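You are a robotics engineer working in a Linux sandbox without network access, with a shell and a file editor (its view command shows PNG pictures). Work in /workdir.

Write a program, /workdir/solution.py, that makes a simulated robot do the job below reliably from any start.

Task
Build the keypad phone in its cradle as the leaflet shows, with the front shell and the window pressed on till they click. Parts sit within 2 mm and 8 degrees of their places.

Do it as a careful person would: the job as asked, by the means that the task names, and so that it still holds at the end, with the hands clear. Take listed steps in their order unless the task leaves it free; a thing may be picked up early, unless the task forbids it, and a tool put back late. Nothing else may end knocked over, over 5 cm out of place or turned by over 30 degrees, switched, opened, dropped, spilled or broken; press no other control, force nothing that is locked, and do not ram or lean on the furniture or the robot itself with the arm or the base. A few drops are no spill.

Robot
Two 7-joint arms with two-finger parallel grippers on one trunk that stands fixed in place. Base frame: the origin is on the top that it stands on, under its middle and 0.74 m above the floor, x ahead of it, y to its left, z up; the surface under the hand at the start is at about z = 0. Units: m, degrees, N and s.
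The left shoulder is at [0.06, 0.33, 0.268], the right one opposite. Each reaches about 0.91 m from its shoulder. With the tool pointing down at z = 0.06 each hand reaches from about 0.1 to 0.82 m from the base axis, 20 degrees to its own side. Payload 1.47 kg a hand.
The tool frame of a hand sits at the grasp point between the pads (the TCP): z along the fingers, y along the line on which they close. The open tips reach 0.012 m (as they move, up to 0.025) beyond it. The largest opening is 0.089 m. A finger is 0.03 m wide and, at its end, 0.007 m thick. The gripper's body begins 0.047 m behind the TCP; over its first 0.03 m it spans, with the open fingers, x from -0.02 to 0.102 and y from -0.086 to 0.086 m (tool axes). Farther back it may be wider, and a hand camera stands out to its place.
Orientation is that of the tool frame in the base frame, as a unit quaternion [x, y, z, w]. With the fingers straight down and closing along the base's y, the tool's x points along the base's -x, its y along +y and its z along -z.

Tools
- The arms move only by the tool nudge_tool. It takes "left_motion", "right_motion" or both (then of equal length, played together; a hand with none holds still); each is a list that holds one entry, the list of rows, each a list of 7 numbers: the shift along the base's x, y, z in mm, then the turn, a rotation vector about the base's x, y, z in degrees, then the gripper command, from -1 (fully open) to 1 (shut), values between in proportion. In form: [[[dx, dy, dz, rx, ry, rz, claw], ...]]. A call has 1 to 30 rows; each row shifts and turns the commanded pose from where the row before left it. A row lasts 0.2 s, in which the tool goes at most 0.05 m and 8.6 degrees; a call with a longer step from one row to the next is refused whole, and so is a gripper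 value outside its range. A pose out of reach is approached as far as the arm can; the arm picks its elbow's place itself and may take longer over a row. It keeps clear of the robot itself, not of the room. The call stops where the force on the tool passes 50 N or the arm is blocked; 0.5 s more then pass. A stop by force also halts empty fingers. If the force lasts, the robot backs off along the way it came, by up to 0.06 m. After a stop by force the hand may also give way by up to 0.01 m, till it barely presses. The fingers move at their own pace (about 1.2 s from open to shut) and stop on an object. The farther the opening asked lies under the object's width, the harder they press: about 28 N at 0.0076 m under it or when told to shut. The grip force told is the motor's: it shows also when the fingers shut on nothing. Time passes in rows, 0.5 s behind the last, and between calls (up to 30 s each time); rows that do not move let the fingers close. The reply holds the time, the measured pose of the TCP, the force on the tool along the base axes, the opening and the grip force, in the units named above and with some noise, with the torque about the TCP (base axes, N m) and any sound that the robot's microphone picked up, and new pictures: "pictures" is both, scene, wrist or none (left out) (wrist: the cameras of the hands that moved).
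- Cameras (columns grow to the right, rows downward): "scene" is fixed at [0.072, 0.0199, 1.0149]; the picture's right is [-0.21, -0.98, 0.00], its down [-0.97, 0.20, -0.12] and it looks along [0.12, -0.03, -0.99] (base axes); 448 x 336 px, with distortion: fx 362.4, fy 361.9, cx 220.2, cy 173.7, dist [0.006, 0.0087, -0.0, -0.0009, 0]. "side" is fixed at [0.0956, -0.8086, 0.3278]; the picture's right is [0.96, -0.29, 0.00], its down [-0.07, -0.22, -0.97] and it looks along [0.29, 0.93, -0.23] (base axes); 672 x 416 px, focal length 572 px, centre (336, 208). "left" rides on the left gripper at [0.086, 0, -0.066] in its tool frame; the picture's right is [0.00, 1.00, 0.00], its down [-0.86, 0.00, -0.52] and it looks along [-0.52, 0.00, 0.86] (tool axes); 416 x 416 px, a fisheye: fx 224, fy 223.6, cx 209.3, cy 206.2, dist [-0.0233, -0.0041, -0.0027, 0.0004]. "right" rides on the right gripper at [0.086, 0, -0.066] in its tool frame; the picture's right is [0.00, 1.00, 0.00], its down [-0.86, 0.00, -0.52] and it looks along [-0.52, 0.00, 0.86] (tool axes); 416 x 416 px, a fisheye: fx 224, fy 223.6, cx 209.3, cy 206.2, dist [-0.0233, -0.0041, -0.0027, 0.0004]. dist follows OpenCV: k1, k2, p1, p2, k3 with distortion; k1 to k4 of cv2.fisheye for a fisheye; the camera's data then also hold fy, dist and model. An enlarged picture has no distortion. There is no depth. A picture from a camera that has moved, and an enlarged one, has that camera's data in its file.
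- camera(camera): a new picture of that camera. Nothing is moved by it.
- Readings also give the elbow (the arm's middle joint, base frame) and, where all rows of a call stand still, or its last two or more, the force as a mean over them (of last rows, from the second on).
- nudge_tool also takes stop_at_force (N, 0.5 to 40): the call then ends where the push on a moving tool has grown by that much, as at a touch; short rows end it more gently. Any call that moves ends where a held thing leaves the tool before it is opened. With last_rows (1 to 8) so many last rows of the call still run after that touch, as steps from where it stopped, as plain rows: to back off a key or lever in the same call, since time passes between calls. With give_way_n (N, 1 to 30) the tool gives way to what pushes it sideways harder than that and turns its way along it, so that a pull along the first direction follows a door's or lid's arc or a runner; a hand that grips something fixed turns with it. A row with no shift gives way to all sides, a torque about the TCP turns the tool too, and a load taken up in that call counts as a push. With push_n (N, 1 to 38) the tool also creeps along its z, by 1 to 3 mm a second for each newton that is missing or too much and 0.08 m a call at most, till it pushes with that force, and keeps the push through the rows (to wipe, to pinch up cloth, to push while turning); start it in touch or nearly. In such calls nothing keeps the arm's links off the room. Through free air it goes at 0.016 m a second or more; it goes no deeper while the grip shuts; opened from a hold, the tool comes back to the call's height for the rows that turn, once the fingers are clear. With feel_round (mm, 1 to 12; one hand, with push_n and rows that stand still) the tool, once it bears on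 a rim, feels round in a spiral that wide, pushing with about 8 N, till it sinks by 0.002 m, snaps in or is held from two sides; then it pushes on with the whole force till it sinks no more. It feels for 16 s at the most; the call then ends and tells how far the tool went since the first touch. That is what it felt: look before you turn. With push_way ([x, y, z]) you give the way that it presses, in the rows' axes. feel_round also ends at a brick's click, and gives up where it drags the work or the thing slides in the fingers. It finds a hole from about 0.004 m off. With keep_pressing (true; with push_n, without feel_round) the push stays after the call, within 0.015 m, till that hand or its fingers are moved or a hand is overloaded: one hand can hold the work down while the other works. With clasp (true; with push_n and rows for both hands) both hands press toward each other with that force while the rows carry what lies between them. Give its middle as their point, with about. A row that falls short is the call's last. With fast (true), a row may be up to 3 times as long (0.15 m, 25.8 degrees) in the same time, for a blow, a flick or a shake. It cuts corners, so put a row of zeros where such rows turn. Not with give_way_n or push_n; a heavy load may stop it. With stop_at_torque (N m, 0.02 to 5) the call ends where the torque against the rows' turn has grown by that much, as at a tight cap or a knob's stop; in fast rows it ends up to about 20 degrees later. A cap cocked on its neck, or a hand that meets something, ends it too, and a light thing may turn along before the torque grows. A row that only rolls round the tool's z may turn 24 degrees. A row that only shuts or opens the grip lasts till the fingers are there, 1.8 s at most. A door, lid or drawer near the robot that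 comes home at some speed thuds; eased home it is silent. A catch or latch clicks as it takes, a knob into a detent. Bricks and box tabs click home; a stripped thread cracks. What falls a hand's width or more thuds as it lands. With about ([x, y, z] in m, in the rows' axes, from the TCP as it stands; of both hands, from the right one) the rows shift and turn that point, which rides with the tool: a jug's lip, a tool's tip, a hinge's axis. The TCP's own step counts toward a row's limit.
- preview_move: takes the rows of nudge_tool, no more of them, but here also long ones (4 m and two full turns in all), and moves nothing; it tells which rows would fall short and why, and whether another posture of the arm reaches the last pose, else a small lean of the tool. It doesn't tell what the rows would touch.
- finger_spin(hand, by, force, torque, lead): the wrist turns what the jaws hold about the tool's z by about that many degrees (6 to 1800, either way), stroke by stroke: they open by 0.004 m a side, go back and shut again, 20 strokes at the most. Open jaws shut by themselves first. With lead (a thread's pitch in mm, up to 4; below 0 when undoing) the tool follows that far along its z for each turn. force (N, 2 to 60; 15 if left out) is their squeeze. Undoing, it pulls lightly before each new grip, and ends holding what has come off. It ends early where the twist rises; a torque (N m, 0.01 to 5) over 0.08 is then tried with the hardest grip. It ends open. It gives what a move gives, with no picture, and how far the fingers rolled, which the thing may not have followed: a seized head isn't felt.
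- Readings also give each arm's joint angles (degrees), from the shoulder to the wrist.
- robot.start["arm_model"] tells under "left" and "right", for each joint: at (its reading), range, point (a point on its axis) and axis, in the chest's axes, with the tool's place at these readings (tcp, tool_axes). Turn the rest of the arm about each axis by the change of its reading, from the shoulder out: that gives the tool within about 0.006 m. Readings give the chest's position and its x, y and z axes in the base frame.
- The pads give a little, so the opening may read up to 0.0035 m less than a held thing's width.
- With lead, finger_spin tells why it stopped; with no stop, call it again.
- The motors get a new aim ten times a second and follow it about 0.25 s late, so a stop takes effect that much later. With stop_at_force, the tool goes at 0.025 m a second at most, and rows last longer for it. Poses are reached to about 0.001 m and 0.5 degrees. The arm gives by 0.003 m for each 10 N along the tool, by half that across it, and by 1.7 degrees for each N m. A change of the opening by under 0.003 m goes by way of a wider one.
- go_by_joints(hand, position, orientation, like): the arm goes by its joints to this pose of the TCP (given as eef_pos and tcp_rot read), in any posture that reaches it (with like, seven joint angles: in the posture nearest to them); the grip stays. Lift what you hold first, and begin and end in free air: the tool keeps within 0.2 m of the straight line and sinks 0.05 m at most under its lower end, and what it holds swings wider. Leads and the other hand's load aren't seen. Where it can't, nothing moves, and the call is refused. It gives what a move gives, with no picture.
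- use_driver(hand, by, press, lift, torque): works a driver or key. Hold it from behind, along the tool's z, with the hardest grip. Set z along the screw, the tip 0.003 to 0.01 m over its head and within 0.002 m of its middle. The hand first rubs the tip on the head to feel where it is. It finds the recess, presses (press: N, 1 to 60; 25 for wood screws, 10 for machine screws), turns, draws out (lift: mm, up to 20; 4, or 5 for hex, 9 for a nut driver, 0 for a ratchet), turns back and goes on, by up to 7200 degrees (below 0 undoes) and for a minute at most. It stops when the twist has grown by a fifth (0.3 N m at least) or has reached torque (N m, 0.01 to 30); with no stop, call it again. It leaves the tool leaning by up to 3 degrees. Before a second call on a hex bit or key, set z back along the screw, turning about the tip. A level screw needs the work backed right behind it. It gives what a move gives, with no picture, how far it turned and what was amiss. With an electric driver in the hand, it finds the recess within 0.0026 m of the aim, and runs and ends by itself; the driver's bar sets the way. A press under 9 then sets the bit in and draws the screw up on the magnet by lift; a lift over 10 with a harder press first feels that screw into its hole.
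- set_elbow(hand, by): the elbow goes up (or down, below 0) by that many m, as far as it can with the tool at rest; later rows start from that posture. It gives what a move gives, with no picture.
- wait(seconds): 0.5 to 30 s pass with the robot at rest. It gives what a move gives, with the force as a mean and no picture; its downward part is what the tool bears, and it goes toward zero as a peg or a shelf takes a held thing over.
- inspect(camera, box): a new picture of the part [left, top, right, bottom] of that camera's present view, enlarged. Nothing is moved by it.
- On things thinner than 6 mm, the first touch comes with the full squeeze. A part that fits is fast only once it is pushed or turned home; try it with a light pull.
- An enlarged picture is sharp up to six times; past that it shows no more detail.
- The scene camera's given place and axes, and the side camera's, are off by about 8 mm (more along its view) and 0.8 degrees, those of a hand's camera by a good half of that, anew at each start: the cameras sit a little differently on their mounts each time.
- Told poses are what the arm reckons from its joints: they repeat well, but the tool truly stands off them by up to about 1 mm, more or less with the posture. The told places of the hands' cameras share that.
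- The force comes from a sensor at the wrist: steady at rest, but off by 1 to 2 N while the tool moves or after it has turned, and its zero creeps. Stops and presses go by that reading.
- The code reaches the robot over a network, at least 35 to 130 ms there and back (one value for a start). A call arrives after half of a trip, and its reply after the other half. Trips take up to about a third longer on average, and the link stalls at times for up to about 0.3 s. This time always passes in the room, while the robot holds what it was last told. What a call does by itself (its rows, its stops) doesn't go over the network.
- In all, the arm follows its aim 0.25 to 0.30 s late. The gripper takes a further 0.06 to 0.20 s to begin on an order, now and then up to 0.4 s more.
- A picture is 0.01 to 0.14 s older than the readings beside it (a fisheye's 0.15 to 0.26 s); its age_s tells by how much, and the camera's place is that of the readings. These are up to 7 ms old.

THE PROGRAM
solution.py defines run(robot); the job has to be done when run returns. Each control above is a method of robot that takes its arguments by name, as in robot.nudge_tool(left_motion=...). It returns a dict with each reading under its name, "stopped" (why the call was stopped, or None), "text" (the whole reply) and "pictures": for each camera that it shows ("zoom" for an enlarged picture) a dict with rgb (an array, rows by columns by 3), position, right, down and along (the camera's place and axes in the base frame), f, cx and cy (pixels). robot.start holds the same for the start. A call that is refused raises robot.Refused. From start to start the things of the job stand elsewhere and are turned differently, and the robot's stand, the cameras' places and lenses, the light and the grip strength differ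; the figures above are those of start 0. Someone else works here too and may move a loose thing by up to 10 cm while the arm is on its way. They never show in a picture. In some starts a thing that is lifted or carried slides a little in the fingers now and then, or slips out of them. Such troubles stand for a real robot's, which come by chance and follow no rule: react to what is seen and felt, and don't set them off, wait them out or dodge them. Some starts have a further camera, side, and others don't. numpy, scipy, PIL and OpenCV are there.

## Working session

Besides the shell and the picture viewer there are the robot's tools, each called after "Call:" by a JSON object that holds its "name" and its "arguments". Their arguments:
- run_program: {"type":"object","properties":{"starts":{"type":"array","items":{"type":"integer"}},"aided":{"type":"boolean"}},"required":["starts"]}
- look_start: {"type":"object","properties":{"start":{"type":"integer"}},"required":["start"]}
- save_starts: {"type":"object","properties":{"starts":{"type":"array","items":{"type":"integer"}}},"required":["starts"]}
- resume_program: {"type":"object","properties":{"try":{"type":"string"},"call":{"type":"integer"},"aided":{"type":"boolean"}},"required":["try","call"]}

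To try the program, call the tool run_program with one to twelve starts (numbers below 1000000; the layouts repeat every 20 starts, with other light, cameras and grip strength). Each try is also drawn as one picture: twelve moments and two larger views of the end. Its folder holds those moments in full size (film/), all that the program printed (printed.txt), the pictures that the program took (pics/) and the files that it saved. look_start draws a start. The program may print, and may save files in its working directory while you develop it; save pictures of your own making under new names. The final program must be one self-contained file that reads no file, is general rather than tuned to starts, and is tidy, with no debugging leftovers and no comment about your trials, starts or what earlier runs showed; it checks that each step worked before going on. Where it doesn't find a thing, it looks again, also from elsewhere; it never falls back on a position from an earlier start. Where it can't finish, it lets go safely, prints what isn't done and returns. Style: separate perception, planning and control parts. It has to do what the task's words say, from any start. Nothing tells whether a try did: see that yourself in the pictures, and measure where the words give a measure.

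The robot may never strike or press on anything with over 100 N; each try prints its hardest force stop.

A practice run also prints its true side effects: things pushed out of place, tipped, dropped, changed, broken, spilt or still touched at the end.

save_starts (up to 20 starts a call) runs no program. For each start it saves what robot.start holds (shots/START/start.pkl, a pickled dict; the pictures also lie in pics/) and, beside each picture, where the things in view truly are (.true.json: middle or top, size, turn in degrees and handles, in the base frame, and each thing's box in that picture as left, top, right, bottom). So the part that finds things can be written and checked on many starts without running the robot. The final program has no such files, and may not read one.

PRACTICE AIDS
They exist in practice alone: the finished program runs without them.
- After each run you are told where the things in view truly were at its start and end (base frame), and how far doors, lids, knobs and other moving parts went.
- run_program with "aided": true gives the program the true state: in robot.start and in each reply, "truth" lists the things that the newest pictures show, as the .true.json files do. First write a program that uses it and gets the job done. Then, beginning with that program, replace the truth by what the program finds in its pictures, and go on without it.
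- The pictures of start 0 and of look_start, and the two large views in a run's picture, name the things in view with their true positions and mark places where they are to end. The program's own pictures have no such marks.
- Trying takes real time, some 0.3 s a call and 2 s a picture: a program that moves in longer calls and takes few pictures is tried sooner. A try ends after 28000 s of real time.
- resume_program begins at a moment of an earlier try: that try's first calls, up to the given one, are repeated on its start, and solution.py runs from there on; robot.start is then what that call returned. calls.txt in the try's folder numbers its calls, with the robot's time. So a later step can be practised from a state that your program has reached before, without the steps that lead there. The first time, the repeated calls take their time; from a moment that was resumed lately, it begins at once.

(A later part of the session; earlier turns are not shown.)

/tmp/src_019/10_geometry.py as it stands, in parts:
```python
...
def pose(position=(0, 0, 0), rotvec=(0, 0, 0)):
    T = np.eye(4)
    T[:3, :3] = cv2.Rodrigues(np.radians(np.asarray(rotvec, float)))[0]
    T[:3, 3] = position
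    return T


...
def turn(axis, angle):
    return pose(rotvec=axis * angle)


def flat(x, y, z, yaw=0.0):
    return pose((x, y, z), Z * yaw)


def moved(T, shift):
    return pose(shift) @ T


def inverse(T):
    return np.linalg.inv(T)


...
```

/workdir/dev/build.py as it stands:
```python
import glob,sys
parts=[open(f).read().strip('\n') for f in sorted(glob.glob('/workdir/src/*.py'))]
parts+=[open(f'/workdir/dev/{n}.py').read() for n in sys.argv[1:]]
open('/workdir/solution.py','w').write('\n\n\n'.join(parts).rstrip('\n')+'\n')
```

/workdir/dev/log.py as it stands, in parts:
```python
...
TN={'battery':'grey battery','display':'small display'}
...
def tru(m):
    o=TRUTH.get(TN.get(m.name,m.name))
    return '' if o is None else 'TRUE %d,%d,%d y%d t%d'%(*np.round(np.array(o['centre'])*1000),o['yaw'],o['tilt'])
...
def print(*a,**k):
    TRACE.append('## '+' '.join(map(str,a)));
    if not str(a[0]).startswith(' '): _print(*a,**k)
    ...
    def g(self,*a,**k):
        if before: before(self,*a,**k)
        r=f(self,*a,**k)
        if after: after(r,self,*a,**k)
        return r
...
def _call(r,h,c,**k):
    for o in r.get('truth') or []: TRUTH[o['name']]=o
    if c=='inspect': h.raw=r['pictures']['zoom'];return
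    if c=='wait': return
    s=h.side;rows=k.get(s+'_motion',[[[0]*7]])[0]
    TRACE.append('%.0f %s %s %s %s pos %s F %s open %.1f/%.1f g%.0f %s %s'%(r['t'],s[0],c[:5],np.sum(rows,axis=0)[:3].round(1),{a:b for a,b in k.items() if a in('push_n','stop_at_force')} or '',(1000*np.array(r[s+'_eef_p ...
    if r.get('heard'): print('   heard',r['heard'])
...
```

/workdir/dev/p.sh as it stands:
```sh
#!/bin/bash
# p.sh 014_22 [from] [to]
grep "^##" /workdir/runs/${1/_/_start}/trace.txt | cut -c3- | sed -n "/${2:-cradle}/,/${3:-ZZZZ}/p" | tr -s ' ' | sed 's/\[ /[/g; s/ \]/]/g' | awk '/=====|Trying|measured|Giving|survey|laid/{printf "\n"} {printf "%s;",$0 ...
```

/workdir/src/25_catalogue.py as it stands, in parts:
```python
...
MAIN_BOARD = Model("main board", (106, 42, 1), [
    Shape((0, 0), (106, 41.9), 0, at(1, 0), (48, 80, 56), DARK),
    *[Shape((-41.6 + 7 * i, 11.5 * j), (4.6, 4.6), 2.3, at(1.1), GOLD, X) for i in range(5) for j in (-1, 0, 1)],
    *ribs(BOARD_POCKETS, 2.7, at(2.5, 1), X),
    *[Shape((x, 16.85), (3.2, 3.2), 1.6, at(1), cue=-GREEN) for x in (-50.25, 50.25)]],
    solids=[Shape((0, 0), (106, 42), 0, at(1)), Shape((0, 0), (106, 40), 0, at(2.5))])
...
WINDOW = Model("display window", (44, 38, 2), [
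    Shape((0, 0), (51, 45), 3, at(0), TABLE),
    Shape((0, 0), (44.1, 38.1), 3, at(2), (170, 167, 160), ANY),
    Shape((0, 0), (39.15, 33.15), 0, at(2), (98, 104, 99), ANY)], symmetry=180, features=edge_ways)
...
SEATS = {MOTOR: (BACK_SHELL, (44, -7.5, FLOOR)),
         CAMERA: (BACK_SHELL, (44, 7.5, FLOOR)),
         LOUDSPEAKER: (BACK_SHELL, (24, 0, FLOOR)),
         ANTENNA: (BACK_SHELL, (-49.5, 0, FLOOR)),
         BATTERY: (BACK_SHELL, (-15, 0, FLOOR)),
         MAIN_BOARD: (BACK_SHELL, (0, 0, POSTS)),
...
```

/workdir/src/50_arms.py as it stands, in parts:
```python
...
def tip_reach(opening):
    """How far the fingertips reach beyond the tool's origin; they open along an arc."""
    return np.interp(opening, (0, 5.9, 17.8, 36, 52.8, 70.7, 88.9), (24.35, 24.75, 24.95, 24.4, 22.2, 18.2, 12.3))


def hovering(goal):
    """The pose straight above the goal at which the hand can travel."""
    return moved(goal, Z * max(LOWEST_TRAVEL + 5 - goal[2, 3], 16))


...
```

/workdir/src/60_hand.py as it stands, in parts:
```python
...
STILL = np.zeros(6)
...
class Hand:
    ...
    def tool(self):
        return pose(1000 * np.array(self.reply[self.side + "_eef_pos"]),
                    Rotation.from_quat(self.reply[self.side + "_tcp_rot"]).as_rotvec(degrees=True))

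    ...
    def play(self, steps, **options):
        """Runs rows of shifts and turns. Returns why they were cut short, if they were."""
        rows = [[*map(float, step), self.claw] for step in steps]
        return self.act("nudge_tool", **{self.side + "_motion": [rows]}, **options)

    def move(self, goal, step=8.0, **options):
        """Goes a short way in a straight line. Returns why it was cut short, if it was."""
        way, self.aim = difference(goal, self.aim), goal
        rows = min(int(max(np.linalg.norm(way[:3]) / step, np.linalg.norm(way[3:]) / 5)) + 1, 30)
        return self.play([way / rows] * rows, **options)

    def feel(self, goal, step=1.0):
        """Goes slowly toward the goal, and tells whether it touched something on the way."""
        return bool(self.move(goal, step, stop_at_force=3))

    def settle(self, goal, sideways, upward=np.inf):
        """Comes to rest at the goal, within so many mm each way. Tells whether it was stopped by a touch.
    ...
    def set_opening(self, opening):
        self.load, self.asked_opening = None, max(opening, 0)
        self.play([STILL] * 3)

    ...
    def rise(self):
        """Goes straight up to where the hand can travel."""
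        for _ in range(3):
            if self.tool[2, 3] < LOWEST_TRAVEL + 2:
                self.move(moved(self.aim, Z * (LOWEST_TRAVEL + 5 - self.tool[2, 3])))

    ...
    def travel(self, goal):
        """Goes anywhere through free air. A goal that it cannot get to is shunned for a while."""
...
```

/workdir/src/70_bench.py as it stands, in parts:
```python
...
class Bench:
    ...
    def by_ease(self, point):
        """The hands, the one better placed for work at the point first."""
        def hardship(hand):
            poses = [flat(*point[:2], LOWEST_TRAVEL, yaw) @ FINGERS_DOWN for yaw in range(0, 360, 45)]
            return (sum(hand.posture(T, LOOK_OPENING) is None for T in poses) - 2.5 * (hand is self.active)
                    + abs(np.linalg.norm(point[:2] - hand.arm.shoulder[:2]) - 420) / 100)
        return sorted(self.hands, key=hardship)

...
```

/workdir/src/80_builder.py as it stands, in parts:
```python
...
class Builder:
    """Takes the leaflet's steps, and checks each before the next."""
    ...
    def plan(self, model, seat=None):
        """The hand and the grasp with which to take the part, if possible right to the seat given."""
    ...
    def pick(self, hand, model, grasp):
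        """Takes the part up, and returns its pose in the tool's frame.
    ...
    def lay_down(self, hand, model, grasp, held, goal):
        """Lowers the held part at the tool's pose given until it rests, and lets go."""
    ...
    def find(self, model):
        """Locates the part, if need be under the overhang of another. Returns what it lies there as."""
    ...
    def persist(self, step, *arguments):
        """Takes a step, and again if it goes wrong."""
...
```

Call:
{"name": "run_program", "arguments": {"starts": [22,28,34], "aided": true}}

```text
start 22: the program ran to its end; ended at 1192 s after 755 calls; force stops 0; side effects: none; picture: runs/021_start22/film.png
truly, at the start (base frame, m): antenna block middle [0.212, 0.087, 0.003], turned 8.0 degrees; loudspeaker middle [0.415, 0.213, 0.003], turned 120.0 degrees; camera module middle [0.311, 0.231, 0.003], turned -140.0 degrees; vibration motor middle [0.348, 0.01, 0.003], turned -134.0 degrees; grey battery middle [0.219, 0.152, 0.003], turned 95.0 degrees; main board middle [0.292, 0.37, 0.013], turned -78.0 degrees; key mat middle [0.258, -0.193, 0.015], turned -65.0 degrees; small display middle [0.222, -0.116, 0.014], turned -65.0 degrees; earpiece middle [0.233, 0.04, 0.002], turned 60.0 degrees; front shell middle [0.355, -0.105, 0.011], turned -65.0 degrees; display window middle [0.282, -0.094, 0.013], turned -65.0 degrees; leaflet middle [0.559, 0.106, 0.133], turned -85.0 degrees; parts board middle [0.297, -0.131, 0.006], turned -65.0 degrees; back shell middle [0.293, 0.12, 0.018], turned -90.0 degrees; parts board middle [0.245, 0.36, 0.006], turned -78.0 degrees; connector bracket middle [0.365, -0.349, 0.007], turned -90.0 degrees
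truly, at the end (base frame, m): 
FAILED the vibration motor slipped out of the fingers
laid down camera module
rolled camera module 72.94539590092285 [ 3.  3. -6.] TRUE 293,240,5 y-50 t90 pred yaw -141
laid down camera module
rolled camera module 60.0 [0. 6. 1.] TRUE 354,18,3 y-95 t180 pred yaw -95
laid down camera module
rolled camera module 72.94539590092285 [ 3.  2. -7.] TRUE 293,239,5 y-49 t90 pred yaw -139
laid down camera module
rolled camera module 60.0 [0. 5. 1.] TRUE 353,17,3 y85 t0 pred yaw -94
laid down loudspeaker
rolled loudspeaker 75.0 [ -4.  -2. -11.] TRUE 254,1,7 y-62 t90 pred yaw 29
laid down loudspeaker
rolled loudspeaker 60.0 [-6. -4.  0.] TRUE 298,242,3 y-151 t180 pred yaw 29
laid down loudspeaker
rolled loudspeaker 75.0 [  8.   3. -15.] TRUE 266,6,3 y-162 t180 pred yaw 29
laid down loudspeaker
rolled loudspeaker 75.0 [ -8.   2. -15.] TRUE 142,-39,3 y16 t180 pred yaw -162
laid down antenna block
rolled antenna block 66.46232220802561 [2. 4. 0.] TRUE 293,240,4 y143 t90 pred yaw -127
laid down antenna block
rolled antenna block 60.0 [3. 4. 1.] TRUE 213,79,3 y53 t180 pred yaw -127
laid down antenna block
rolled antenna block 66.46232220802561 [3. 4. 1.] TRUE 294,241,4 y143 t90 pred yaw -127
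laid down antenna block
rolled antenna block 60.0 [3. 4. 0.] TRUE 213,79,3 y-127 t0 pred yaw -127
laid down earpiece
rolled earpiece 68.3099324740202 [ 2.  3. -0.] TRUE 294,240,3 y-30 t90 pred yaw 60
laid down earpiece
rolled earpiece 60.0 [ 3. -3. -1.] TRUE 233,20,2 y149 t0 pred yaw -211
laid down earpiece
rolled earpiece 68.3099324740202 [ 2.  2. -0.] TRUE 294,240,3 y148 t90 pred yaw -122
laid down earpiece
rolled earpiece 60.0 [1. 2. 2.] TRUE 232,18,4 y58 t150 pred yaw -122
picked display window TRUE 282,-94,13 y-65 t0
laid down display window
FAILED the fingers did not get hold of the display window
FAILED the fingers did not get hold of the display window
picked main board TRUE 292,370,13 y-78 t0
laid down main board
FAILED the fingers did not get hold of the main board
FAILED the fingers did not get hold of the main board
picked display TRUE 222,-116,14 y-65 t0
laid down display
picked display TRUE 222,-116,14 y-65 t0
laid down display
picked display TRUE 222,-116,14 y-65 t0
laid down display
real 1518

start 28: the program ran to its end; ended at 1217 s after 791 calls; force stops 0; side effects: none; picture: runs/021_start28/film.png
truly, at the start (base frame, m): antenna block middle [0.194, 0.1, 0.003], turned -20.0 degrees; loudspeaker middle [0.248, 0.158, 0.003], turned -1.0 degrees; camera module middle [0.422, 0.085, 0.003], turned -170.0 degrees; vibration motor middle [0.447, -0.064, 0.003], turned 135.0 degrees; grey battery middle [0.249, 0.227, 0.006], turned -83.0 degrees; main board middle [0.359, 0.36, 0.013], turned -75.0 degrees; key mat middle [0.247, -0.133, 0.015], turned -82.0 degrees; small display middle [0.236, -0.049, 0.014], turned -82.0 degrees; earpiece middle [0.445, 0.201, 0.002], turned 117.0 degrees; front shell middle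 [0.366, -0.077, 0.011], turned -82.0 degrees; display window middle [0.3, -0.045, 0.013], turned -82.0 degrees; parts board middle [0.303, -0.085, 0.006], turned -82.0 degrees; parts board middle [0.312, 0.348, 0.006], turned -75.0 degrees; leaflet middle [0.605, 0.073, 0.133], turned -93.0 degrees; back shell middle [0.293, 0.12, 0.018], turned -90.0 degrees; connector bracket middle [0.365, -0.349, 0.007], turned -90.0 degrees
truly, at the end (base frame, m): antenna block middle [0.373, 0.121, 0.003], turned 117.0 degrees; loudspeaker middle [0.361, 0.213, 0.003], turned 25.0 degrees; camera module middle [0.38, 0.168, 0.003], turned -124.0 degrees; vibration motor middle [0.215, 0.12, 0.003], turned -89.0 degrees; grey battery middle [0.249, 0.227, 0.006], turned -83.0 degrees; main board middle [0.475, 0.42, 0.001], turned -75.0 degrees; key mat middle [0.247, -0.133, 0.015], turned -82.0 degrees; small display middle [0.373, 0.219, 0.006], turned -81.0 degrees; earpiece middle [0.213, 0.161, 0.002], turned 115.0 degrees; front shell middle [0.366, -0.077, 0.011], turned -82.0 degrees; display window middle [0.194, 0.061, 0.001], turned -83.0 degrees; back shell middle [0.293, 0.12, 0.018], turned -90.0 degrees; parts board middle [0.312, 0.348, 0.006], turned -75.0 degrees; leaflet middle [0.605, 0.073, 0.133], turned -93.0 degrees; parts board middle [0.303, -0.085, 0.006], turned -82.0 degrees
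laid down vibration motor
rolled vibration motor 64.00126755749534 [-5.  1.  0.] TRUE 214,120,3 y-90 t90 pred yaw 0
laid down vibration motor
rolled vibration motor 60.0 [-3.  1.  2.] TRUE 217,120,5 y-90 t150 pred yaw 0
laid down vibration motor
rolled vibration motor 64.00126755749534 [-5.  1.  0.] TRUE 214,120,3 y-88 t90 pred yaw 2
laid down vibration motor
rolled vibration motor 60.0 [-5.  1.  1.] TRUE 215,120,3 y-89 t0 pred yaw 2
laid down camera module
rolled camera module 72.94539590092285 [  2. -16.  -8.] TRUE 376,148,3 y99 t180 pred yaw -260
laid down camera module
rolled camera module 72.94539590092285 [ 2.  3. -6.] TRUE 373,159,5 y-37 t90 pred yaw -127
laid down camera module
rolled camera module 60.0 [1. 4. 2.] TRUE 371,117,3 y53 t0 pred yaw -126
laid down camera module
rolled camera module 72.94539590092285 [ 8. 12. -9.] TRUE 380,168,3 y-124 t180 pred yaw -126
laid down loudspeaker
rolled loudspeaker 75.0 [ -9.  -3. -15.] TRUE 362,213,3 y25 t0 pred yaw 46
FAILED the loudspeaker is not where it was expected
laid down antenna block
rolled antenna block 66.46232220802561 [ 1. -4.  1.] TRUE 373,120,4 y27 t90 pred yaw -243
laid down antenna block
rolled antenna block 60.0 [ 2. -5.  1.] TRUE 372,121,3 y-63 t180 pred yaw -243
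laid down antenna block
rolled antenna block 66.46232220802561 [ 2. -6.  0.] TRUE 373,119,4 y27 t90 pred yaw -243
laid down antenna block
rolled antenna block 60.0 [ 2. -5.  0.] TRUE 373,121,3 y117 t0 pred yaw -243
laid down earpiece
rolled earpiece 68.3099324740202 [-3.  1.  0.] TRUE 214,80,3 y-109 t90 pred yaw -19
laid down earpiece
rolled earpiece 60.0 [ 1. -2.  2.] TRUE 212,163,4 y-63 t150 pred yaw -244
laid down earpiece
rolled earpiece 68.3099324740202 [-4.  1.  0.] TRUE 213,80,3 y-110 t90 pred yaw -19
laid down earpiece
rolled earpiece 60.0 [ 1. -4. -1.] TRUE 213,161,2 y115 t0 pred yaw -244
picked display window TRUE 300,-45,43 y-82 t1
laid down display window
FAILED the fingers did not get hold of the display window
FAILED the fingers did not get hold of the display window
picked main board TRUE 359,360,45 y-75 t0
laid down main board
FAILED the fingers did not get hold of the main board
FAILED the fingers did not get hold of the main board
picked display TRUE 237,-48,43 y-82 t0
laid down display
FAILED something is in the fingers' way beside the display
picked display TRUE 373,221,41 y-81 t10
laid down display
real 1517

start 34: the program crashed; ended at 430 s after 282 calls; force stops 0; side effects: kp speaker is still touched; picture: runs/021_start34/film.png
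truly, at the start (base frame, m): antenna block middle [0.273, 0.202, 0.008], turned 87.0 degrees; loudspeaker middle [0.286, 0.371, 0.003], turned -56.0 degrees; camera module middle [0.368, 0.151, 0.008], turned 1.0 degrees; vibration motor middle [0.377, 0.004, 0.003], turned -45.0 degrees; grey battery middle [0.321, 0.287, 0.006], turned -119.0 degrees; main board middle [0.334, 0.186, 0.013], turned -91.0 degrees; key mat middle [0.17, -0.196, 0.015], turned -122.0 degrees; small display middle [0.215, -0.124, 0.014], turned -122.0 degrees; earpiece middle [0.426, 0.039, 0.002], turned 46.0 degrees; front shell middle [0.298, -0.228, 0.011], turned -122.0 degrees; display window middle [0.267, -0.162, 0.013], turned -122.0 degrees; leaflet middle [0.569, -0.025, 0.133], turned -93.0 degrees; back shell middle [0.293, 0.02, 0.018], turned -90.0 degrees; parts board middle [0.244, -0.195, 0.006], turned -122.0 degrees; parts board middle [0.286, 0.187, 0.006], turned -91.0 degrees
truly, at the end (base frame, m): 
laid down vibration motor
rolled vibration motor 64.00126755749534 [ 3. -3. -1.] TRUE 213,20,3 y44 t90 pred yaw -45
laid down vibration motor
rolled vibration motor 60.0 [0. 5. 1.] TRUE 213,19,3 y-1 t0 pred yaw -91
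laid down vibration motor
rolled vibration motor 64.00126755749534 [-0.  4.  0.] TRUE 213,20,3 y-2 t90 pred yaw -92
laid down vibration motor
rolled vibration motor 60.0 [0. 3. 2.] TRUE 213,17,4 y-2 t150 pred yaw -92
laid down camera module
rolled camera module 72.94539590092285 [152. 175.  -3.] TRUE 368,151,8 y1 t0 pred yaw -43
FAILED no hand can take the camera module where it lies
real 592
Traceback (most recent call last):
  File "solution.py", line 1984, in run
    try: _run(robot)
         ~~~~^^^^^^^
  File "solution.py", line 1900, in run
    attempt(topple,m,4)
    ~~~~~~~^^^^^^^^^^^^
  File "solution.py", line 1894, in attempt
    try: f(*a)
         ~^^^^
  File "solution.py", line 1886, in topple
    b.lay_down(hand,box,g,held,goal);T=bench.lying.pop(box)
    ~~~~~~~~~~^^^^^^^^^^^^^^^^^^^^^^
  File "solution.py", line 1923, in g
    r=f(self,*a,**k)
  File "solution.py", line 1675, in lay_down
    hand.travel(hovering(goal))
    ~~~~~~~~~~~^^^^^^^^^^^^^^^^
  File "solution.py", line 1318, in travel
    self.creep(stop, joints)
    ~~~~~~~~~~^^^^^^^^^^^^^^
  File "solution.py", line 1923, in g
    r=f(self,*a,**k)
  File "solution.py", line 1303, in creep
    if "short" in self.call("preview_move", **{self.side + "_motion": [[row]]})["text"]:
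                  ~~~~~~~~~^^^^^^^^^^^^^^^^^^^^^^^^^^^^^^^^^^^^^^^^^^^^^^^^^^^^
  File "solution.py", line 1924, in g
    if after: after(r,self,*a,**k)
              ~~~~~^^^^^^^^^^^^^^^
  File "solution.py", line 1932, in _call
    TRACE.append('%.0f %s %s %s %s pos %s F %s open %.1f/%.1f g%.0f %s %s'%(r['t'],s[0],c[:5],np.sum(rows,axis=0)[:3].round(1),{a:b for a,b in k.items() if a in('push_n','stop_at_force')} or '',(1000*np.array(r[s+'_eef_pos'])).round(1),r[s+'_ft_force'],1000*r[s+'_opening'],h.asked_opening,r[s+'_finger_force'],(r['stopped'] or '')[:75],r.get('heard') or ''))
                                                                            ~^^^^^
KeyError: 't'
```

```bash
cd /workdir && sed -i "s/if c=='wait': return/if c in('wait','preview_move'): return/" dev/log.py; grep -n -A22 "laid down display window" runs/021_start28/trace.txt | cut -c1-170; grep -A20 "laid down main board" runs/021_start28/trace.txt | cut -c1-170; grep -B3 -A4 "t150 pred" runs/021_start28/trace.txt | cut -c1-170
```

```text
572:## laid down display window
573-984 r go_by [0 0 0]  pos [177.7 174.9  76.5] F [0.2, 0.1, 0.0] open 46.1/46.0 g0  
574-986 r nudge [0. 0. 0.]  pos [177.9 174.8  76.5] F [-0.1, 0.2, 0.0] open 60.1/60.0 g0  
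575-988 r go_by [0 0 0]  pos [193.9  60.1  76.1] F [0.1, -0.3, -0.2] open 60.1/60.0 g0  
576-##    v130 measured display window right 0.99  [193.7  59.4   0. ] y97.3 t0.0 TRUE 194,59,1 y-83 t0
577-##    plan right cost 24.5 w38 bite 1.7 drop 0.0 off 0 tilt 0 None 
578-994 r nudge [0. 0. 0.]  pos [193.7  60.9  76.2] F [-0.1, 0.2, 0.1] open 43.9/44.0 g0  
579-995 r go_by [0 0 0]  pos [193.8  59.6  63. ] F [0.2, -0.3, 0.0] open 43.9/44.0 g0  
580-##    v131 confirm 0.92 [-0.1  0.5  0. ]
581-999 r nudge [ -0.1   0.5 -34.4] {'stop_at_force': 3} pos [194.2  60.5  29.1] F [0.0, 0.3, -0.1] open 43.9/44.0 g0  
582-1000 r nudge [-0.4 -0.4 -0.3] {'stop_at_force': 4} pos [193.1  60.3  28.5] F [-0.1, -0.1, 0.1] open 43.9/44.0 g0  
583-1001 r nudge [ 0.4 -0.3  0.1] {'stop_at_force': 4} pos [194.1  59.3  29.2] F [-0.1, 0.0, -0.2] open 43.9/44.0 g0  
584-1002 r nudge [-0.3  0.4 -0.4] {'stop_at_force': 4} pos [193.5  59.9  28.4] F [-0.2, -0.4, 0.4] open 43.9/44.0 g0  
585-1004 r nudge [ 0.   0.  -5.7] {'stop_at_force': 3} pos [193.7  60.   24.2] F [-0.1, 0.0, 0.4] open 43.9/44.0 g0 stopped in row 6 (right hand): the force on the tool c
586-##    feel True [0.1 0.1 1.3]
587-1005 r nudge [0. 0. 0.] {'push_n': 6} pos [193.6  61.2  26.8] F [-1.1, -0.2, 4.3] open 33.5/35.5 g1  
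588-1008 r nudge [0. 0. 0.] {'push_n': 6} pos [193.9  61.7  26.9] F [0.1, 0.2, 4.6] open 32.0/32.0 g1  
589-##    ! the fingers did not get hold of the display window
590-## FAILED the fingers did not get hold of the display window
591-1010 r nudge [0. 0. 0.]  pos [193.9  61.6  27. ] F [-0.1, 0.1, -0.2] open 35.6/36.0 g0  
592-1011 r nudge [ 0.  0. 36.]  pos [193.6  59.8  60.1] F [-0.2, 0.1, -0.2] open 35.6/36.0 g0  
593-1013 r go_by [0 0 0]  pos [179.1 174.4  72.3] F [0.2, 0.0, -0.1] open 35.6/36.0 g0  
594-1014 r nudge [0. 0. 0.]  pos [179.2 174.2  72.3] F [0.1, 0.1, -0.1] open 59.8/60.0 g0  
## laid down main board
1073 l go_by [0 0 0]  pos [504.  308.3 114. ] F [-0.1, 0.0, -0.2] open 50.0/50.0 g0  
1074 l nudge [0. 0. 0.]  pos [504.  308.4 113.8] F [0.2, 0.1, 0.0] open 60.1/60.0 g0  
1077 l go_by [0 0 0]  pos [474.4 416.7 113.2] F [0.0, -0.1, -0.3] open 60.1/60.0 g0  
##    v139 measured main board left 0.85  [474. 420.   0.] y-74.4 t0.0 TRUE 473,419,1 y-75 t0
##    plan left cost 31.5 w42 bite 0.7 drop 0.0 off 0 tilt 0 None 
1084 l nudge [0. 0. 0.]  pos [474.4 416.9 113.2] F [-0.1, 0.0, -0.3] open 47.9/48.0 g0  
1085 l go_by [0 0 0]  pos [474.1 420.3  63.1] F [0.0, 0.1, -0.4] open 47.9/48.0 g0  
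##    v140 confirm 0.28 [ 0.4 -0.1 -0.1]
1089 l nudge [  0.4  -0.1 -35.9] {'stop_at_force': 3} pos [474.5 420.4  26.4] F [-0.1, -0.1, -0.2] open 47.9/48.0 g0  
1090 l nudge [ 0.   0.  -4.7] {'stop_at_force': 3} pos [474.2 420.3  23.9] F [-0.9, 0.1, 2.6] open 47.9/48.0 g0  
##    feel False [-0.2  0.4  1.5]
1092 l nudge [0. 0. 0.] {'push_n': 6} pos [475.3 420.4  25.8] F [-1.6, -0.5, 7.8] open 39.2/39.5 g4  
1093 l nudge [0. 0. 0.] {'push_n': 6} pos [475.6 420.5  27.1] F [-1.0, -0.5, 6.8] open 36.7/36.0 g2  
##    ! the fingers did not get hold of the main board
## FAILED the fingers did not get hold of the main board
1095 l nudge [0. 0. 0.]  pos [475.5 420.5  27.5] F [-0.2, -0.2, -0.2] open 40.7/40.7 g0  
1097 l nudge [ 0.   0.  35.5]  pos [473.8 420.1  60.6] F [-0.1, -0.3, -0.1] open 40.7/40.7 g0  
1099 l go_by [0 0 0]  pos [505.  310.4 107.4] F [-0.1, 0.0, -0.2] open 40.7/40.7 g0  
1102 l nudge [0. 0. 0.]  pos [505.2 309.3 107.4] F [-0.3, 0.0, -0.1] open 59.8/60.0 g0  
1104 l go_by [0 0 0]  pos [476.5 419.6 107.8] F [-0.1, -0.2, 0.0] open 59.8/60.0 g0  
240 l go_by [0 0 0]  pos [163.   18.9  82.3] F [-0.1, -1.3, -1.0] open 21.2/21.0 g0  
241 l go_by [0 0 0]  pos [163.1  19.3  67.5] F [-0.2, -1.0, -1.0] open 21.2/21.0 g0  
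242 l nudge [0. 0. 0.]  pos [163.1  19.3  67.6] F [-0.2, -1.3, -0.9] open 60.5/60.0 g0  
## rolled vibration motor 60.0 [-3.  1.  2.] TRUE 217,120,5 y-90 t150 pred yaw 0
244 l go_by [0 0 0]  pos [160.7  19.4  70.2] F [-0.1, -1.0, -1.1] open 60.5/60.0 g0  
249 l go_by [0 0 0]  pos [191.5 105.2  79.1] F [-0.2, -1.5, -0.6] open 60.5/60.0 g0  
##    v53 measured vibration motor left 0.60 1.00/0.89/0.63 [215.7 118.8   0. ] y2.3 t0.0 BOX[ 6.4 13.   5. ] TRUE 217,120,5 y-90 t150
##    plan left cost 0.0 w13 bite 4.2 drop 0.0 off -11 tilt 0 None 64.00126755749534
--
843 r go_by [0 0 0]  pos [200.5  81.1  73.1] F [0.7, -0.1, -0.7] open 22.0/22.0 g0  
844 r go_by [0 0 0]  pos [262.5  62.1  67.3] F [0.7, -0.6, -0.3] open 22.0/22.0 g0  
846 r nudge [0. 0. 0.]  pos [261.2  61.6  67. ] F [0.6, -0.5, -0.3] open 60.1/60.0 g0  
## rolled earpiece 60.0 [ 1. -2.  2.] TRUE 212,163,4 y-63 t150 pred yaw -244
848 r go_by [0 0 0]  pos [262.7  59.8  68.9] F [0.5, -0.7, -0.3] open 60.1/60.0 g0  
852 r go_by [0 0 0]  pos [214.5 160.9  69.6] F [0.6, -0.4, -0.3] open 60.1/60.0 g0  
##    v117 measured earpiece right 0.53 0.77/0.92/0.62 NONE near [212. 163.   0.] TRUE 212,163,4 y-63 t150
##    plan right cost 0.0 w14 bite 3.7 drop 0.0 off -12 tilt 0 None 68.3099324740202
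```

```bash
cd /workdir && sed -n '/picked display TRUE/,$p' runs/021_start28/trace.txt | cut -c1-150; W=300 dev/p.sh 021_34 | tail -5;  grep -B8 "FAILED the vib" runs/021_start22/trace.txt | cut -c1-150
```

```text
## picked display TRUE 237,-48,43 y-82 t0
1149 l go_by [0 0 0]  pos [374.7 219.1  62.8] F [-0.2, 0.0, -0.1] open 34.9/29.0 g16  
1152 l nudge [  0.    0.  -30.6] {'stop_at_force': 3} pos [374.2 219.7  32.2] F [0.0, 0.2, -0.1] open 34.9/29.0 g15  
1154 l nudge [  0.   0. -12.] {'stop_at_force': 3} pos [374.6 219.7  30.4] F [0.1, 0.1, 0.3] open 34.9/29.0 g16 stopped in row 5 (left hand): the forc
##    feel True [ 0.4  0.3 10. ]
1155 l nudge [0. 0. 0.]  pos [374.6 219.6  30.3] F [0.0, 0.0, 0.1] open 42.8/43.0 g0  
1157 l nudge [ 0.   0.  32.7]  pos [374.4 219.6  62.7] F [-0.1, 0.3, -0.2] open 42.8/43.0 g0  
## laid down display
1158 l go_by [0 0 0]  pos [390.4 105.6  79.7] F [-0.1, -0.3, 0.0] open 42.8/43.0 g0  
1160 l nudge [0. 0. 0.]  pos [390.7 105.6  79.9] F [-0.1, -0.1, 0.1] open 60.1/60.0 g0  
1163 l go_by [0 0 0]  pos [374.5 219.   79.6] F [-0.1, 0.1, -0.1] open 60.1/60.0 g0  
##    v148 measured display left 0.92  [373.9 220.6   4.7] y-81.6 t10.0 TRUE 373,221,6 y-82 t10
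##    plan left cost 10.1 w35 bite 4.2 drop 0.0 off -0 tilt 10 None 
1169 l nudge [0. 0. 0.]  pos [373.1 219.   79.6] F [0.0, 0.0, 0.1] open 40.7/41.3 g0  
1170 l go_by [0 0 0]  pos [374.1 220.5  62.8] F [-0.2, 0.0, 0.2] open 40.7/41.3 g0  
##    v149 confirm 0.59 [ 0.2  0.2 -0.1]
1173 l nudge [  0.2   0.2 -29.5] {'stop_at_force': 3} pos [374.1 221.   33.3] F [0.1, 0.0, 0.0] open 40.7/41.3 g0  
1175 l nudge [ 0.  -0.  -8.2] {'stop_at_force': 3} pos [374.3 220.8  29.8] F [-0.2, -0.2, 0.4] open 40.7/41.3 g0 stopped in row 6 (left hand): the for
##    feel True [-0.1 -0.3  4.5]
##    ! something is in the fingers' way beside the displa
## FAILED something is in the fingers' way beside the display
1176 l nudge [0. 0. 0.]  pos [374.2 220.8  29.7] F [-0.2, -0.1, 0.0] open 44.6/44.7 g0  
1178 l nudge [ 0.   0.  33.3]  pos [374.  221.2  63. ] F [-0.1, 0.0, -0.2] open 44.6/44.7 g0  
1179 l go_by [0 0 0]  pos [391.6 107.1  75.5] F [0.0, -0.2, 0.0] open 44.6/44.7 g0  
1181 l nudge [0. 0. 0.]  pos [391.4 107.2  76.6] F [-0.1, -0.1, -0.1] open 60.1/60.0 g0  
1184 l go_by [0 0 0]  pos [374.1 220.   76.3] F [0.0, 0.0, -0.1] open 60.1/60.0 g0  
##    v151 measured display left 0.92  [373.8 220.5   4.8] y-81.8 t10.0 TRUE 373,221,6 y-82 t10
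##    plan left cost 10.6 w41 bite 4.2 drop 0.0 off -0 tilt 10 None 
1190 l nudge [0. 0. 0.]  pos [374.  221.4  76.5] F [0.0, -0.1, -0.1] open 46.8/47.3 g0  
1196 l go_by [0 0 0]  pos [374.7 220.5  63.2] F [0.2, -0.5, -1.6] open 46.8/47.3 g0  
##    v152 confirm 0.60 [0.3 0.4 0.2]
1200 l nudge [  0.3   0.4 -28.1] {'stop_at_force': 3} pos [374.5 220.2  35.1] F [0.2, -0.2, 0.0] open 46.8/47.3 g0  
1201 l nudge [ 0.2  0.6 -0.2] {'stop_at_force': 4} pos [374.6 221.6  35.1] F [0.0, 0.2, 0.2] open 46.8/47.3 g0  
1203 l nudge [-0.   0.  -8.2] {'stop_at_force': 3} pos [374.8 221.6  26.9] F [0.1, 0.0, -0.2] open 46.8/47.3 g0  
##    feel False [0.  0.6 0.2]
1205 l nudge [0. 0. 0.]  pos [374.8 221.6  27. ] F [0.0, 0.1, -0.2] open 41.0/38.5 g4  
1206 l nudge [0. 0. 0.]  pos [374.8 221.6  27. ] F [0.0, 0.2, -0.1] open 40.7/35.0 g15  
##    grip 40.7 15N 
1208 l nudge [ 0.  0. 36.]  pos [374.7 221.5  62.3] F [0.1, 0.0, -0.2] open 40.7/35.0 g16  
## picked display TRUE 373,221,41 y-81 t10
1209 l go_by [0 0 0]  pos [374.7 219.2  63. ] F [-0.1, -0.1, -0.2] open 40.7/35.0 g15  
1211 l nudge [  0.    0.  -28.8] {'stop_at_force': 3} pos [374.4 219.1  34.4] F [-0.1, 0.0, 0.1] open 40.7/35.0 g16  
1214 l nudge [  0.   0. -12.] {'stop_at_force': 3} pos [374.5 219.4  27.3] F [0.0, 0.2, 0.8] open 40.7/35.0 g16 stopped in row 10 (left hand): the for
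##    feel True [ 0.1 -0.1  5.1]
1215 l nudge [0. 0. 0.]  pos [374.6 219.4  27.3] F [-0.1, 0.2, 0.0] open 49.3/49.3 g0  
1217 l nudge [ 0.   0.  35.7]  pos [374.2 220.   62.5] F [0.0, 0.1, 0.0] open 49.3/49.3 g0  
## laid down display
 v66 measured camera module right 1.00 [368. 150.3 5.] y1.1 t0.0 TRUE 368,151,8 y1 t0; plan right cost 0.0 w9 bite 4.2 drop 0.0 off -10 tilt 0 None 72.94539590092285; v67 confirm 0.73 [0. 0.3 1.2]; feel False [0.2 0.5 1.]; grip 8.7 20N ; feel True [0.2 -0.3 10.9];
 laid down camera module; rolled camera module 72.94539590092285 [152. 175. -3.] TRUE 368,151,8 y1 t0 pred yaw -43;
 v70 measured camera module right 0.44 0.51 NONE near [368. 151. 0.] TRUE 368,151,8 y1 t0; ! no hand can take the camera module where it lies; FAILED no hand can take the camera module where it lies;
 v72 measured loudspeaker left 0.89 [286. 371.4 0.] y124.0 t0.0 TRUE 286,371,3 y-56 t0; plan left cost 0.0 w22 bite 4.2 drop 0.0 off -8 tilt 0 None 75.0; v73 confirm 0.89 [-0.1 0. 0.]; feel True [0.9 0.2 1.4]; grip 22.1 21N ; ! R; creep left [289.8 365. 61.9] y0.0 t179.9 [200.5 -34.1 69.3] y-145.8 t

162 l nudge [ 0.   0.  -8.2] {'stop_at_force': 3} pos [356.3   2.1  25.5] F [0.2, 0.0, 1.0] open 18.9/19.0 g0 stopped in row 9 (left hand): the force 
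##    feel True [-0.2  0.1  1.3]
164 l nudge [0. 0. 0.]  pos [356.3   2.1  25.5] F [0.0, 0.2, 0.4] open 12.7/10.5 g6  
165 l nudge [0. 0. 0.]  pos [356.3   2.1  25.5] F [0.1, 0.0, 0.3] open 12.7/7.0 g16  
##    grip 12.7 16N 
167 l nudge [ 0.   0.  37.5]  pos [355.9   2.5  62.5] F [0.1, 0.0, -0.2] open 12.7/7.0 g17  
169 l go_by [0 0 0]  pos [323.1 186.1  63.3] F [0.0, -0.3, -0.1] open 7.1/7.0 g0 stopped (left hand): the held thing left the tool; the commanded pose
##    ! the vibration motor slipped out of the fingers
## FAILED the vibration motor slipped out of the fingers
```

```bash
cd /workdir
cat > dev/t5.py <<'EOF'
def quick(robot):
    b=Builder(robot);bench=b.bench
    for step in (bench.clear_hands, bench.find_cradle, bench.find_leaflet): b.persist(step)
    hand=bench.by_ease(bench.cradle[:3, 3])[0];b.persist(bench.calibrate, hand);bench.hands=[hand]
    return b,bench,hand
def fresh(robot,hand):
    for o in robot.camera(camera=hand.side).get('truth') or []: TRUTH[o['name']]=o
def run(robot):
    b,bench,hand=quick(robot)
    for m in SEATS:
        o=TRUTH.get(TN.get(m.name,m.name))
        if o: bench.lying[m]=flat(*1000*np.array(o['centre'][:2]),1000*o['foot_top_z'][0],o['yaw'])
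    m=WINDOW if bench.cradle[1,3]>70 else MAIN_BOARD
    b.find(m);hand,g=b.plan(m);held=b.pick(hand,m,g)
    goal=flat(180,bench.cradle[1,3]+(-10 if m is WINDOW else 0),3,0 if m is WINDOW else -90)@inverse(held)
    b.lay_down(hand,m,g,held,goal)
    for push,sq,pitch,roll in [(p,s,0,0) for p in (3,12,24,36) for s in (1,2,4.5)]+[(20,1.5,10,0),(20,3,25,0),(20,1.5,0,3),(20,3,0,3)]:
        b.find(m);hand,g=b.plan(m);T=bench.lying[m]
        hand.set_opening(g.width+3.5);tip=pose(Z*tip_reach(g.width))
        goal=T@g.tool@tip@pose(15*X*(pitch>0))@pose(-15*X)@turn(Y,pitch)@pose(15*X)@turn(X,roll)@inverse(tip)
        hand.travel(hovering(goal));hand.settle(moved(goal,5*Z),0.5);hand.feel(moved(goal,-3*Z));z0=hand.tool[2,3]
        hand.push(push);z1=hand.tool[2,3]
        hand.asked_opening=g.width-sq;hand.play([STILL]*6,push_n=push);hand.aim=hand.tool
        s='push %d sq %.1f p%d r%d z %.1f %.1f %.1f open %.1f g%.0f F%.0f'%(push,sq,pitch,roll,z0,z1,hand.tool[2,3],hand.opening,hand.reply[hand.side+'_finger_force'],hand.reply[hand.side+'_ft_force'][2])
        hand.move(moved(hand.aim,Z*25),step=2);fresh(robot,hand)
        print(s,'-> %.1f g%.0f'%(hand.opening,hand.reply[hand.side+'_finger_force']),tru(m))
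        hand.feel(moved(goal,2*Z),step=3);hand.set_opening(g.width+6);hand.rise()
EOF
python3 dev/build.py t5 log
```

```text
(no output)
```

Call:
{"name": "run_program", "arguments": {"starts": [26,34], "aided": true}}

```text
start 26: the program crashed; ended at 514 s after 304 calls; force stops 0; side effects: none; picture: runs/022_start26/film.png
truly, at the start (base frame, m): antenna block middle [0.344, 0.078, 0.003], turned 51.0 degrees; loudspeaker middle [0.269, 0.337, 0.008], turned -36.0 degrees; camera module middle [0.297, 0.199, 0.008], turned 165.0 degrees; vibration motor middle [0.372, 0.019, 0.003], turned 51.0 degrees; grey battery middle [0.178, -0.004, 0.003], turned 87.0 degrees; main board middle [0.321, 0.266, 0.013], turned -73.0 degrees; key mat middle [0.149, -0.205, 0.015], turned -103.0 degrees; small display middle [0.168, -0.122, 0.014], turned -103.0 degrees; earpiece middle [0.21, -0.085, 0.005], turned 3.0 degrees; front shell middle [0.28, -0.193, 0.011], turned -103.0 degrees; display window middle [0.229, -0.141, 0.013], turned -103.0 degrees; leaflet middle [0.571, -0.02, 0.133], turned -96.0 degrees; parts board middle [0.275, 0.252, 0.006], turned -73.0 degrees; back shell middle [0.293, 0.02, 0.018], turned -90.0 degrees; parts board middle [0.218, -0.18, 0.006], turned -103.0 degrees; connector bracket middle [0.365, -0.449, 0.007], turned -90.0 degrees
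truly, at the end (base frame, m): antenna block middle [0.344, 0.078, 0.003], turned 51.0 degrees; loudspeaker middle [0.269, 0.337, 0.008], turned -36.0 degrees; camera module middle [0.297, 0.199, 0.008], turned 165.0 degrees; grey battery middle [0.171, -0.006, 0.003], turned 93.0 degrees; main board middle [0.167, 0.005, 0.007], turned -89.0 degrees; key mat middle [0.149, -0.205, 0.015], turned -103.0 degrees; small display middle [0.168, -0.122, 0.014], turned -103.0 degrees; earpiece middle [0.21, -0.085, 0.005], turned 3.0 degrees; front shell middle [0.28, -0.193, 0.011], turned -103.0 degrees; display window middle [0.229, -0.141, 0.013], turned -103.0 degrees; back shell middle [0.293, 0.02, 0.018], turned -90.0 degrees; parts board middle [0.218, -0.18, 0.006], turned -103.0 degrees; parts board middle [0.275, 0.252, 0.006], turned -73.0 degrees; leaflet middle [0.571, -0.02, 0.133], turned -96.0 degrees
laid down main board
push 3 sq 1.0 p0 r0 z 23.5 23.5 24.0 open 41.9 g3 F3 -> 41.9 g3 TRUE 180,20,31 y-90 t0
push 3 sq 2.0 p0 r0 z 23.8 23.6 24.1 open 41.9 g5 F2 -> 41.9 g5 TRUE 179,18,29 y-89 t0
push 3 sq 4.5 p0 r0 z 23.6 23.6 24.1 open 41.9 g12 F3 -> 41.9 g12 TRUE 179,18,30 y-89 t0
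push 12 sq 1.0 p0 r0 z 23.5 23.2 23.8 open 41.9 g4 F12 -> 41.9 g4 TRUE 179,16,26 y-89 t0
push 12 sq 2.0 p0 r0 z 23.4 23.1 24.0 open 41.9 g3 F12 -> 41.9 g4 TRUE 177,15,26 y-89 t0
push 12 sq 4.5 p0 r0 z 23.6 23.3 24.1 open 41.9 g13 F11 -> 41.9 g13 TRUE 176,14,26 y-88 t0
push 24 sq 1.0 p0 r0 z 26.2 23.2 24.0 open 42.9 g8 F24 -> 41.9 g3 TRUE 174,13,22 y-88 t0
push 24 sq 2.0 p0 r0 z 26.3 23.1 24.0 open 41.9 g6 F23 -> 41.9 g6 TRUE 173,11,22 y-88 t0
push 24 sq 4.5 p0 r0 z 26.1 22.9 23.8 open 41.9 g14 F24 -> 41.9 g12 TRUE 172,10,22 y-88 t0
push 36 sq 1.0 p0 r0 z 25.8 22.5 23.5 open 44.0 g8 F37 -> 41.9 g2 TRUE 170,9,17 y-88 t0
push 36 sq 2.0 p0 r0 z 26.1 22.6 23.7 open 42.9 g12 F36 -> 41.9 g5 TRUE 170,8,17 y-88 t0
push 36 sq 4.5 p0 r0 z 26.0 22.9 23.8 open 41.9 g15 F35 -> 41.9 g13 TRUE 168,6,18 y-88 t0
push 20 sq 1.5 p10 r0 z 28.6 25.3 25.9 open 42.4 g6 F21 -> 41.9 g6 TRUE 168,6,24 y-88 t0
real 571
Traceback (most recent call last):
  File "solution.py", line 1977, in run
    try: _run(robot)
         ~~~~^^^^^^^
  File "solution.py", line 1890, in run
    hand.travel(hovering(goal));hand.settle(moved(goal,5*Z),0.5);hand.feel(moved(goal,-3*Z));z0=hand.tool[2,3]
    ~~~~~~~~~~~^^^^^^^^^^^^^^^^
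  File "solution.py", line 1315, in travel
    raise Mishap(f"the {self.side} arm has no clear way")
<run_path>.Mishap: the right arm has no clear way

start 34: the program crashed; ended at 252 s after 158 calls; force stops 0; side effects: none; picture: runs/022_start34/film.png
truly, at the start (base frame, m): antenna block middle [0.273, 0.202, 0.008], turned 87.0 degrees; loudspeaker middle [0.286, 0.371, 0.003], turned -56.0 degrees; camera module middle [0.368, 0.151, 0.008], turned 1.0 degrees; vibration motor middle [0.377, 0.004, 0.003], turned -45.0 degrees; grey battery middle [0.321, 0.287, 0.006], turned -119.0 degrees; main board middle [0.334, 0.186, 0.013], turned -91.0 degrees; key mat middle [0.17, -0.196, 0.015], turned -122.0 degrees; small display middle [0.215, -0.124, 0.014], turned -122.0 degrees; earpiece middle [0.426, 0.039, 0.002], turned 46.0 degrees; front shell middle [0.298, -0.228, 0.011], turned -122.0 degrees; display window middle [0.267, -0.162, 0.013], turned -122.0 degrees; leaflet middle [0.569, -0.025, 0.133], turned -93.0 degrees; back shell middle [0.293, 0.02, 0.018], turned -90.0 degrees; parts board middle [0.244, -0.195, 0.006], turned -122.0 degrees; parts board middle [0.286, 0.187, 0.006], turned -91.0 degrees
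truly, at the end (base frame, m): antenna block middle [0.273, 0.202, 0.008], turned 87.0 degrees; loudspeaker middle [0.286, 0.371, 0.003], turned -56.0 degrees; camera module middle [0.368, 0.151, 0.008], turned 1.0 degrees; vibration motor middle [0.377, 0.004, 0.003], turned -45.0 degrees; grey battery middle [0.321, 0.287, 0.006], turned -119.0 degrees; main board middle [0.112, 0.076, 0.001], turned -93.0 degrees; key mat middle [0.17, -0.196, 0.015], turned -122.0 degrees; small display middle [0.215, -0.124, 0.014], turned -122.0 degrees; front shell middle [0.298, -0.228, 0.011], turned -122.0 degrees; display window middle [0.267, -0.162, 0.013], turned -122.0 degrees; back shell middle [0.293, 0.02, 0.018], turned -90.0 degrees; parts board middle [0.244, -0.195, 0.006], turned -122.0 degrees; parts board middle [0.286, 0.187, 0.006], turned -91.0 degrees; leaflet middle [0.569, -0.025, 0.133], turned -93.0 degrees
laid down main board
push 3 sq 1.0 p0 r0 z 23.7 23.6 24.7 open 40.7 g0 F2 -> 40.7 g0 TRUE 180,24,1 y-91 t0
push 3 sq 2.0 p0 r0 z 23.9 23.8 25.1 open 40.5 g0 F0 -> 40.5 g0 TRUE 180,24,1 y-91 t0
push 3 sq 4.5 p0 r0 z 23.7 23.7 24.9 open 36.3 g1 F4 -> 37.5 g0 TRUE 112,75,1 y-93 t0
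push 12 sq 1.0 p0 r0 z 25.7 25.4 26.1 open 41.6 g4 F14 -> 41.2 g3 TRUE 112,75,21 y-93 t0
real 289
Traceback (most recent call last):
  File "solution.py", line 1977, in run
    try: _run(robot)
         ~~~~^^^^^^^
  File "solution.py", line 1887, in run
    b.find(m);hand,g=b.plan(m);T=bench.lying[m]
                     ~~~~~~^^^
  File "solution.py", line 1916, in g
    r=f(self,*a,**k)
  File "solution.py", line 1624, in plan
    raise Mishap(f"no hand can take the {model.name} where it lies")
<run_path>.Mishap: no hand can take the main board where it lies
```

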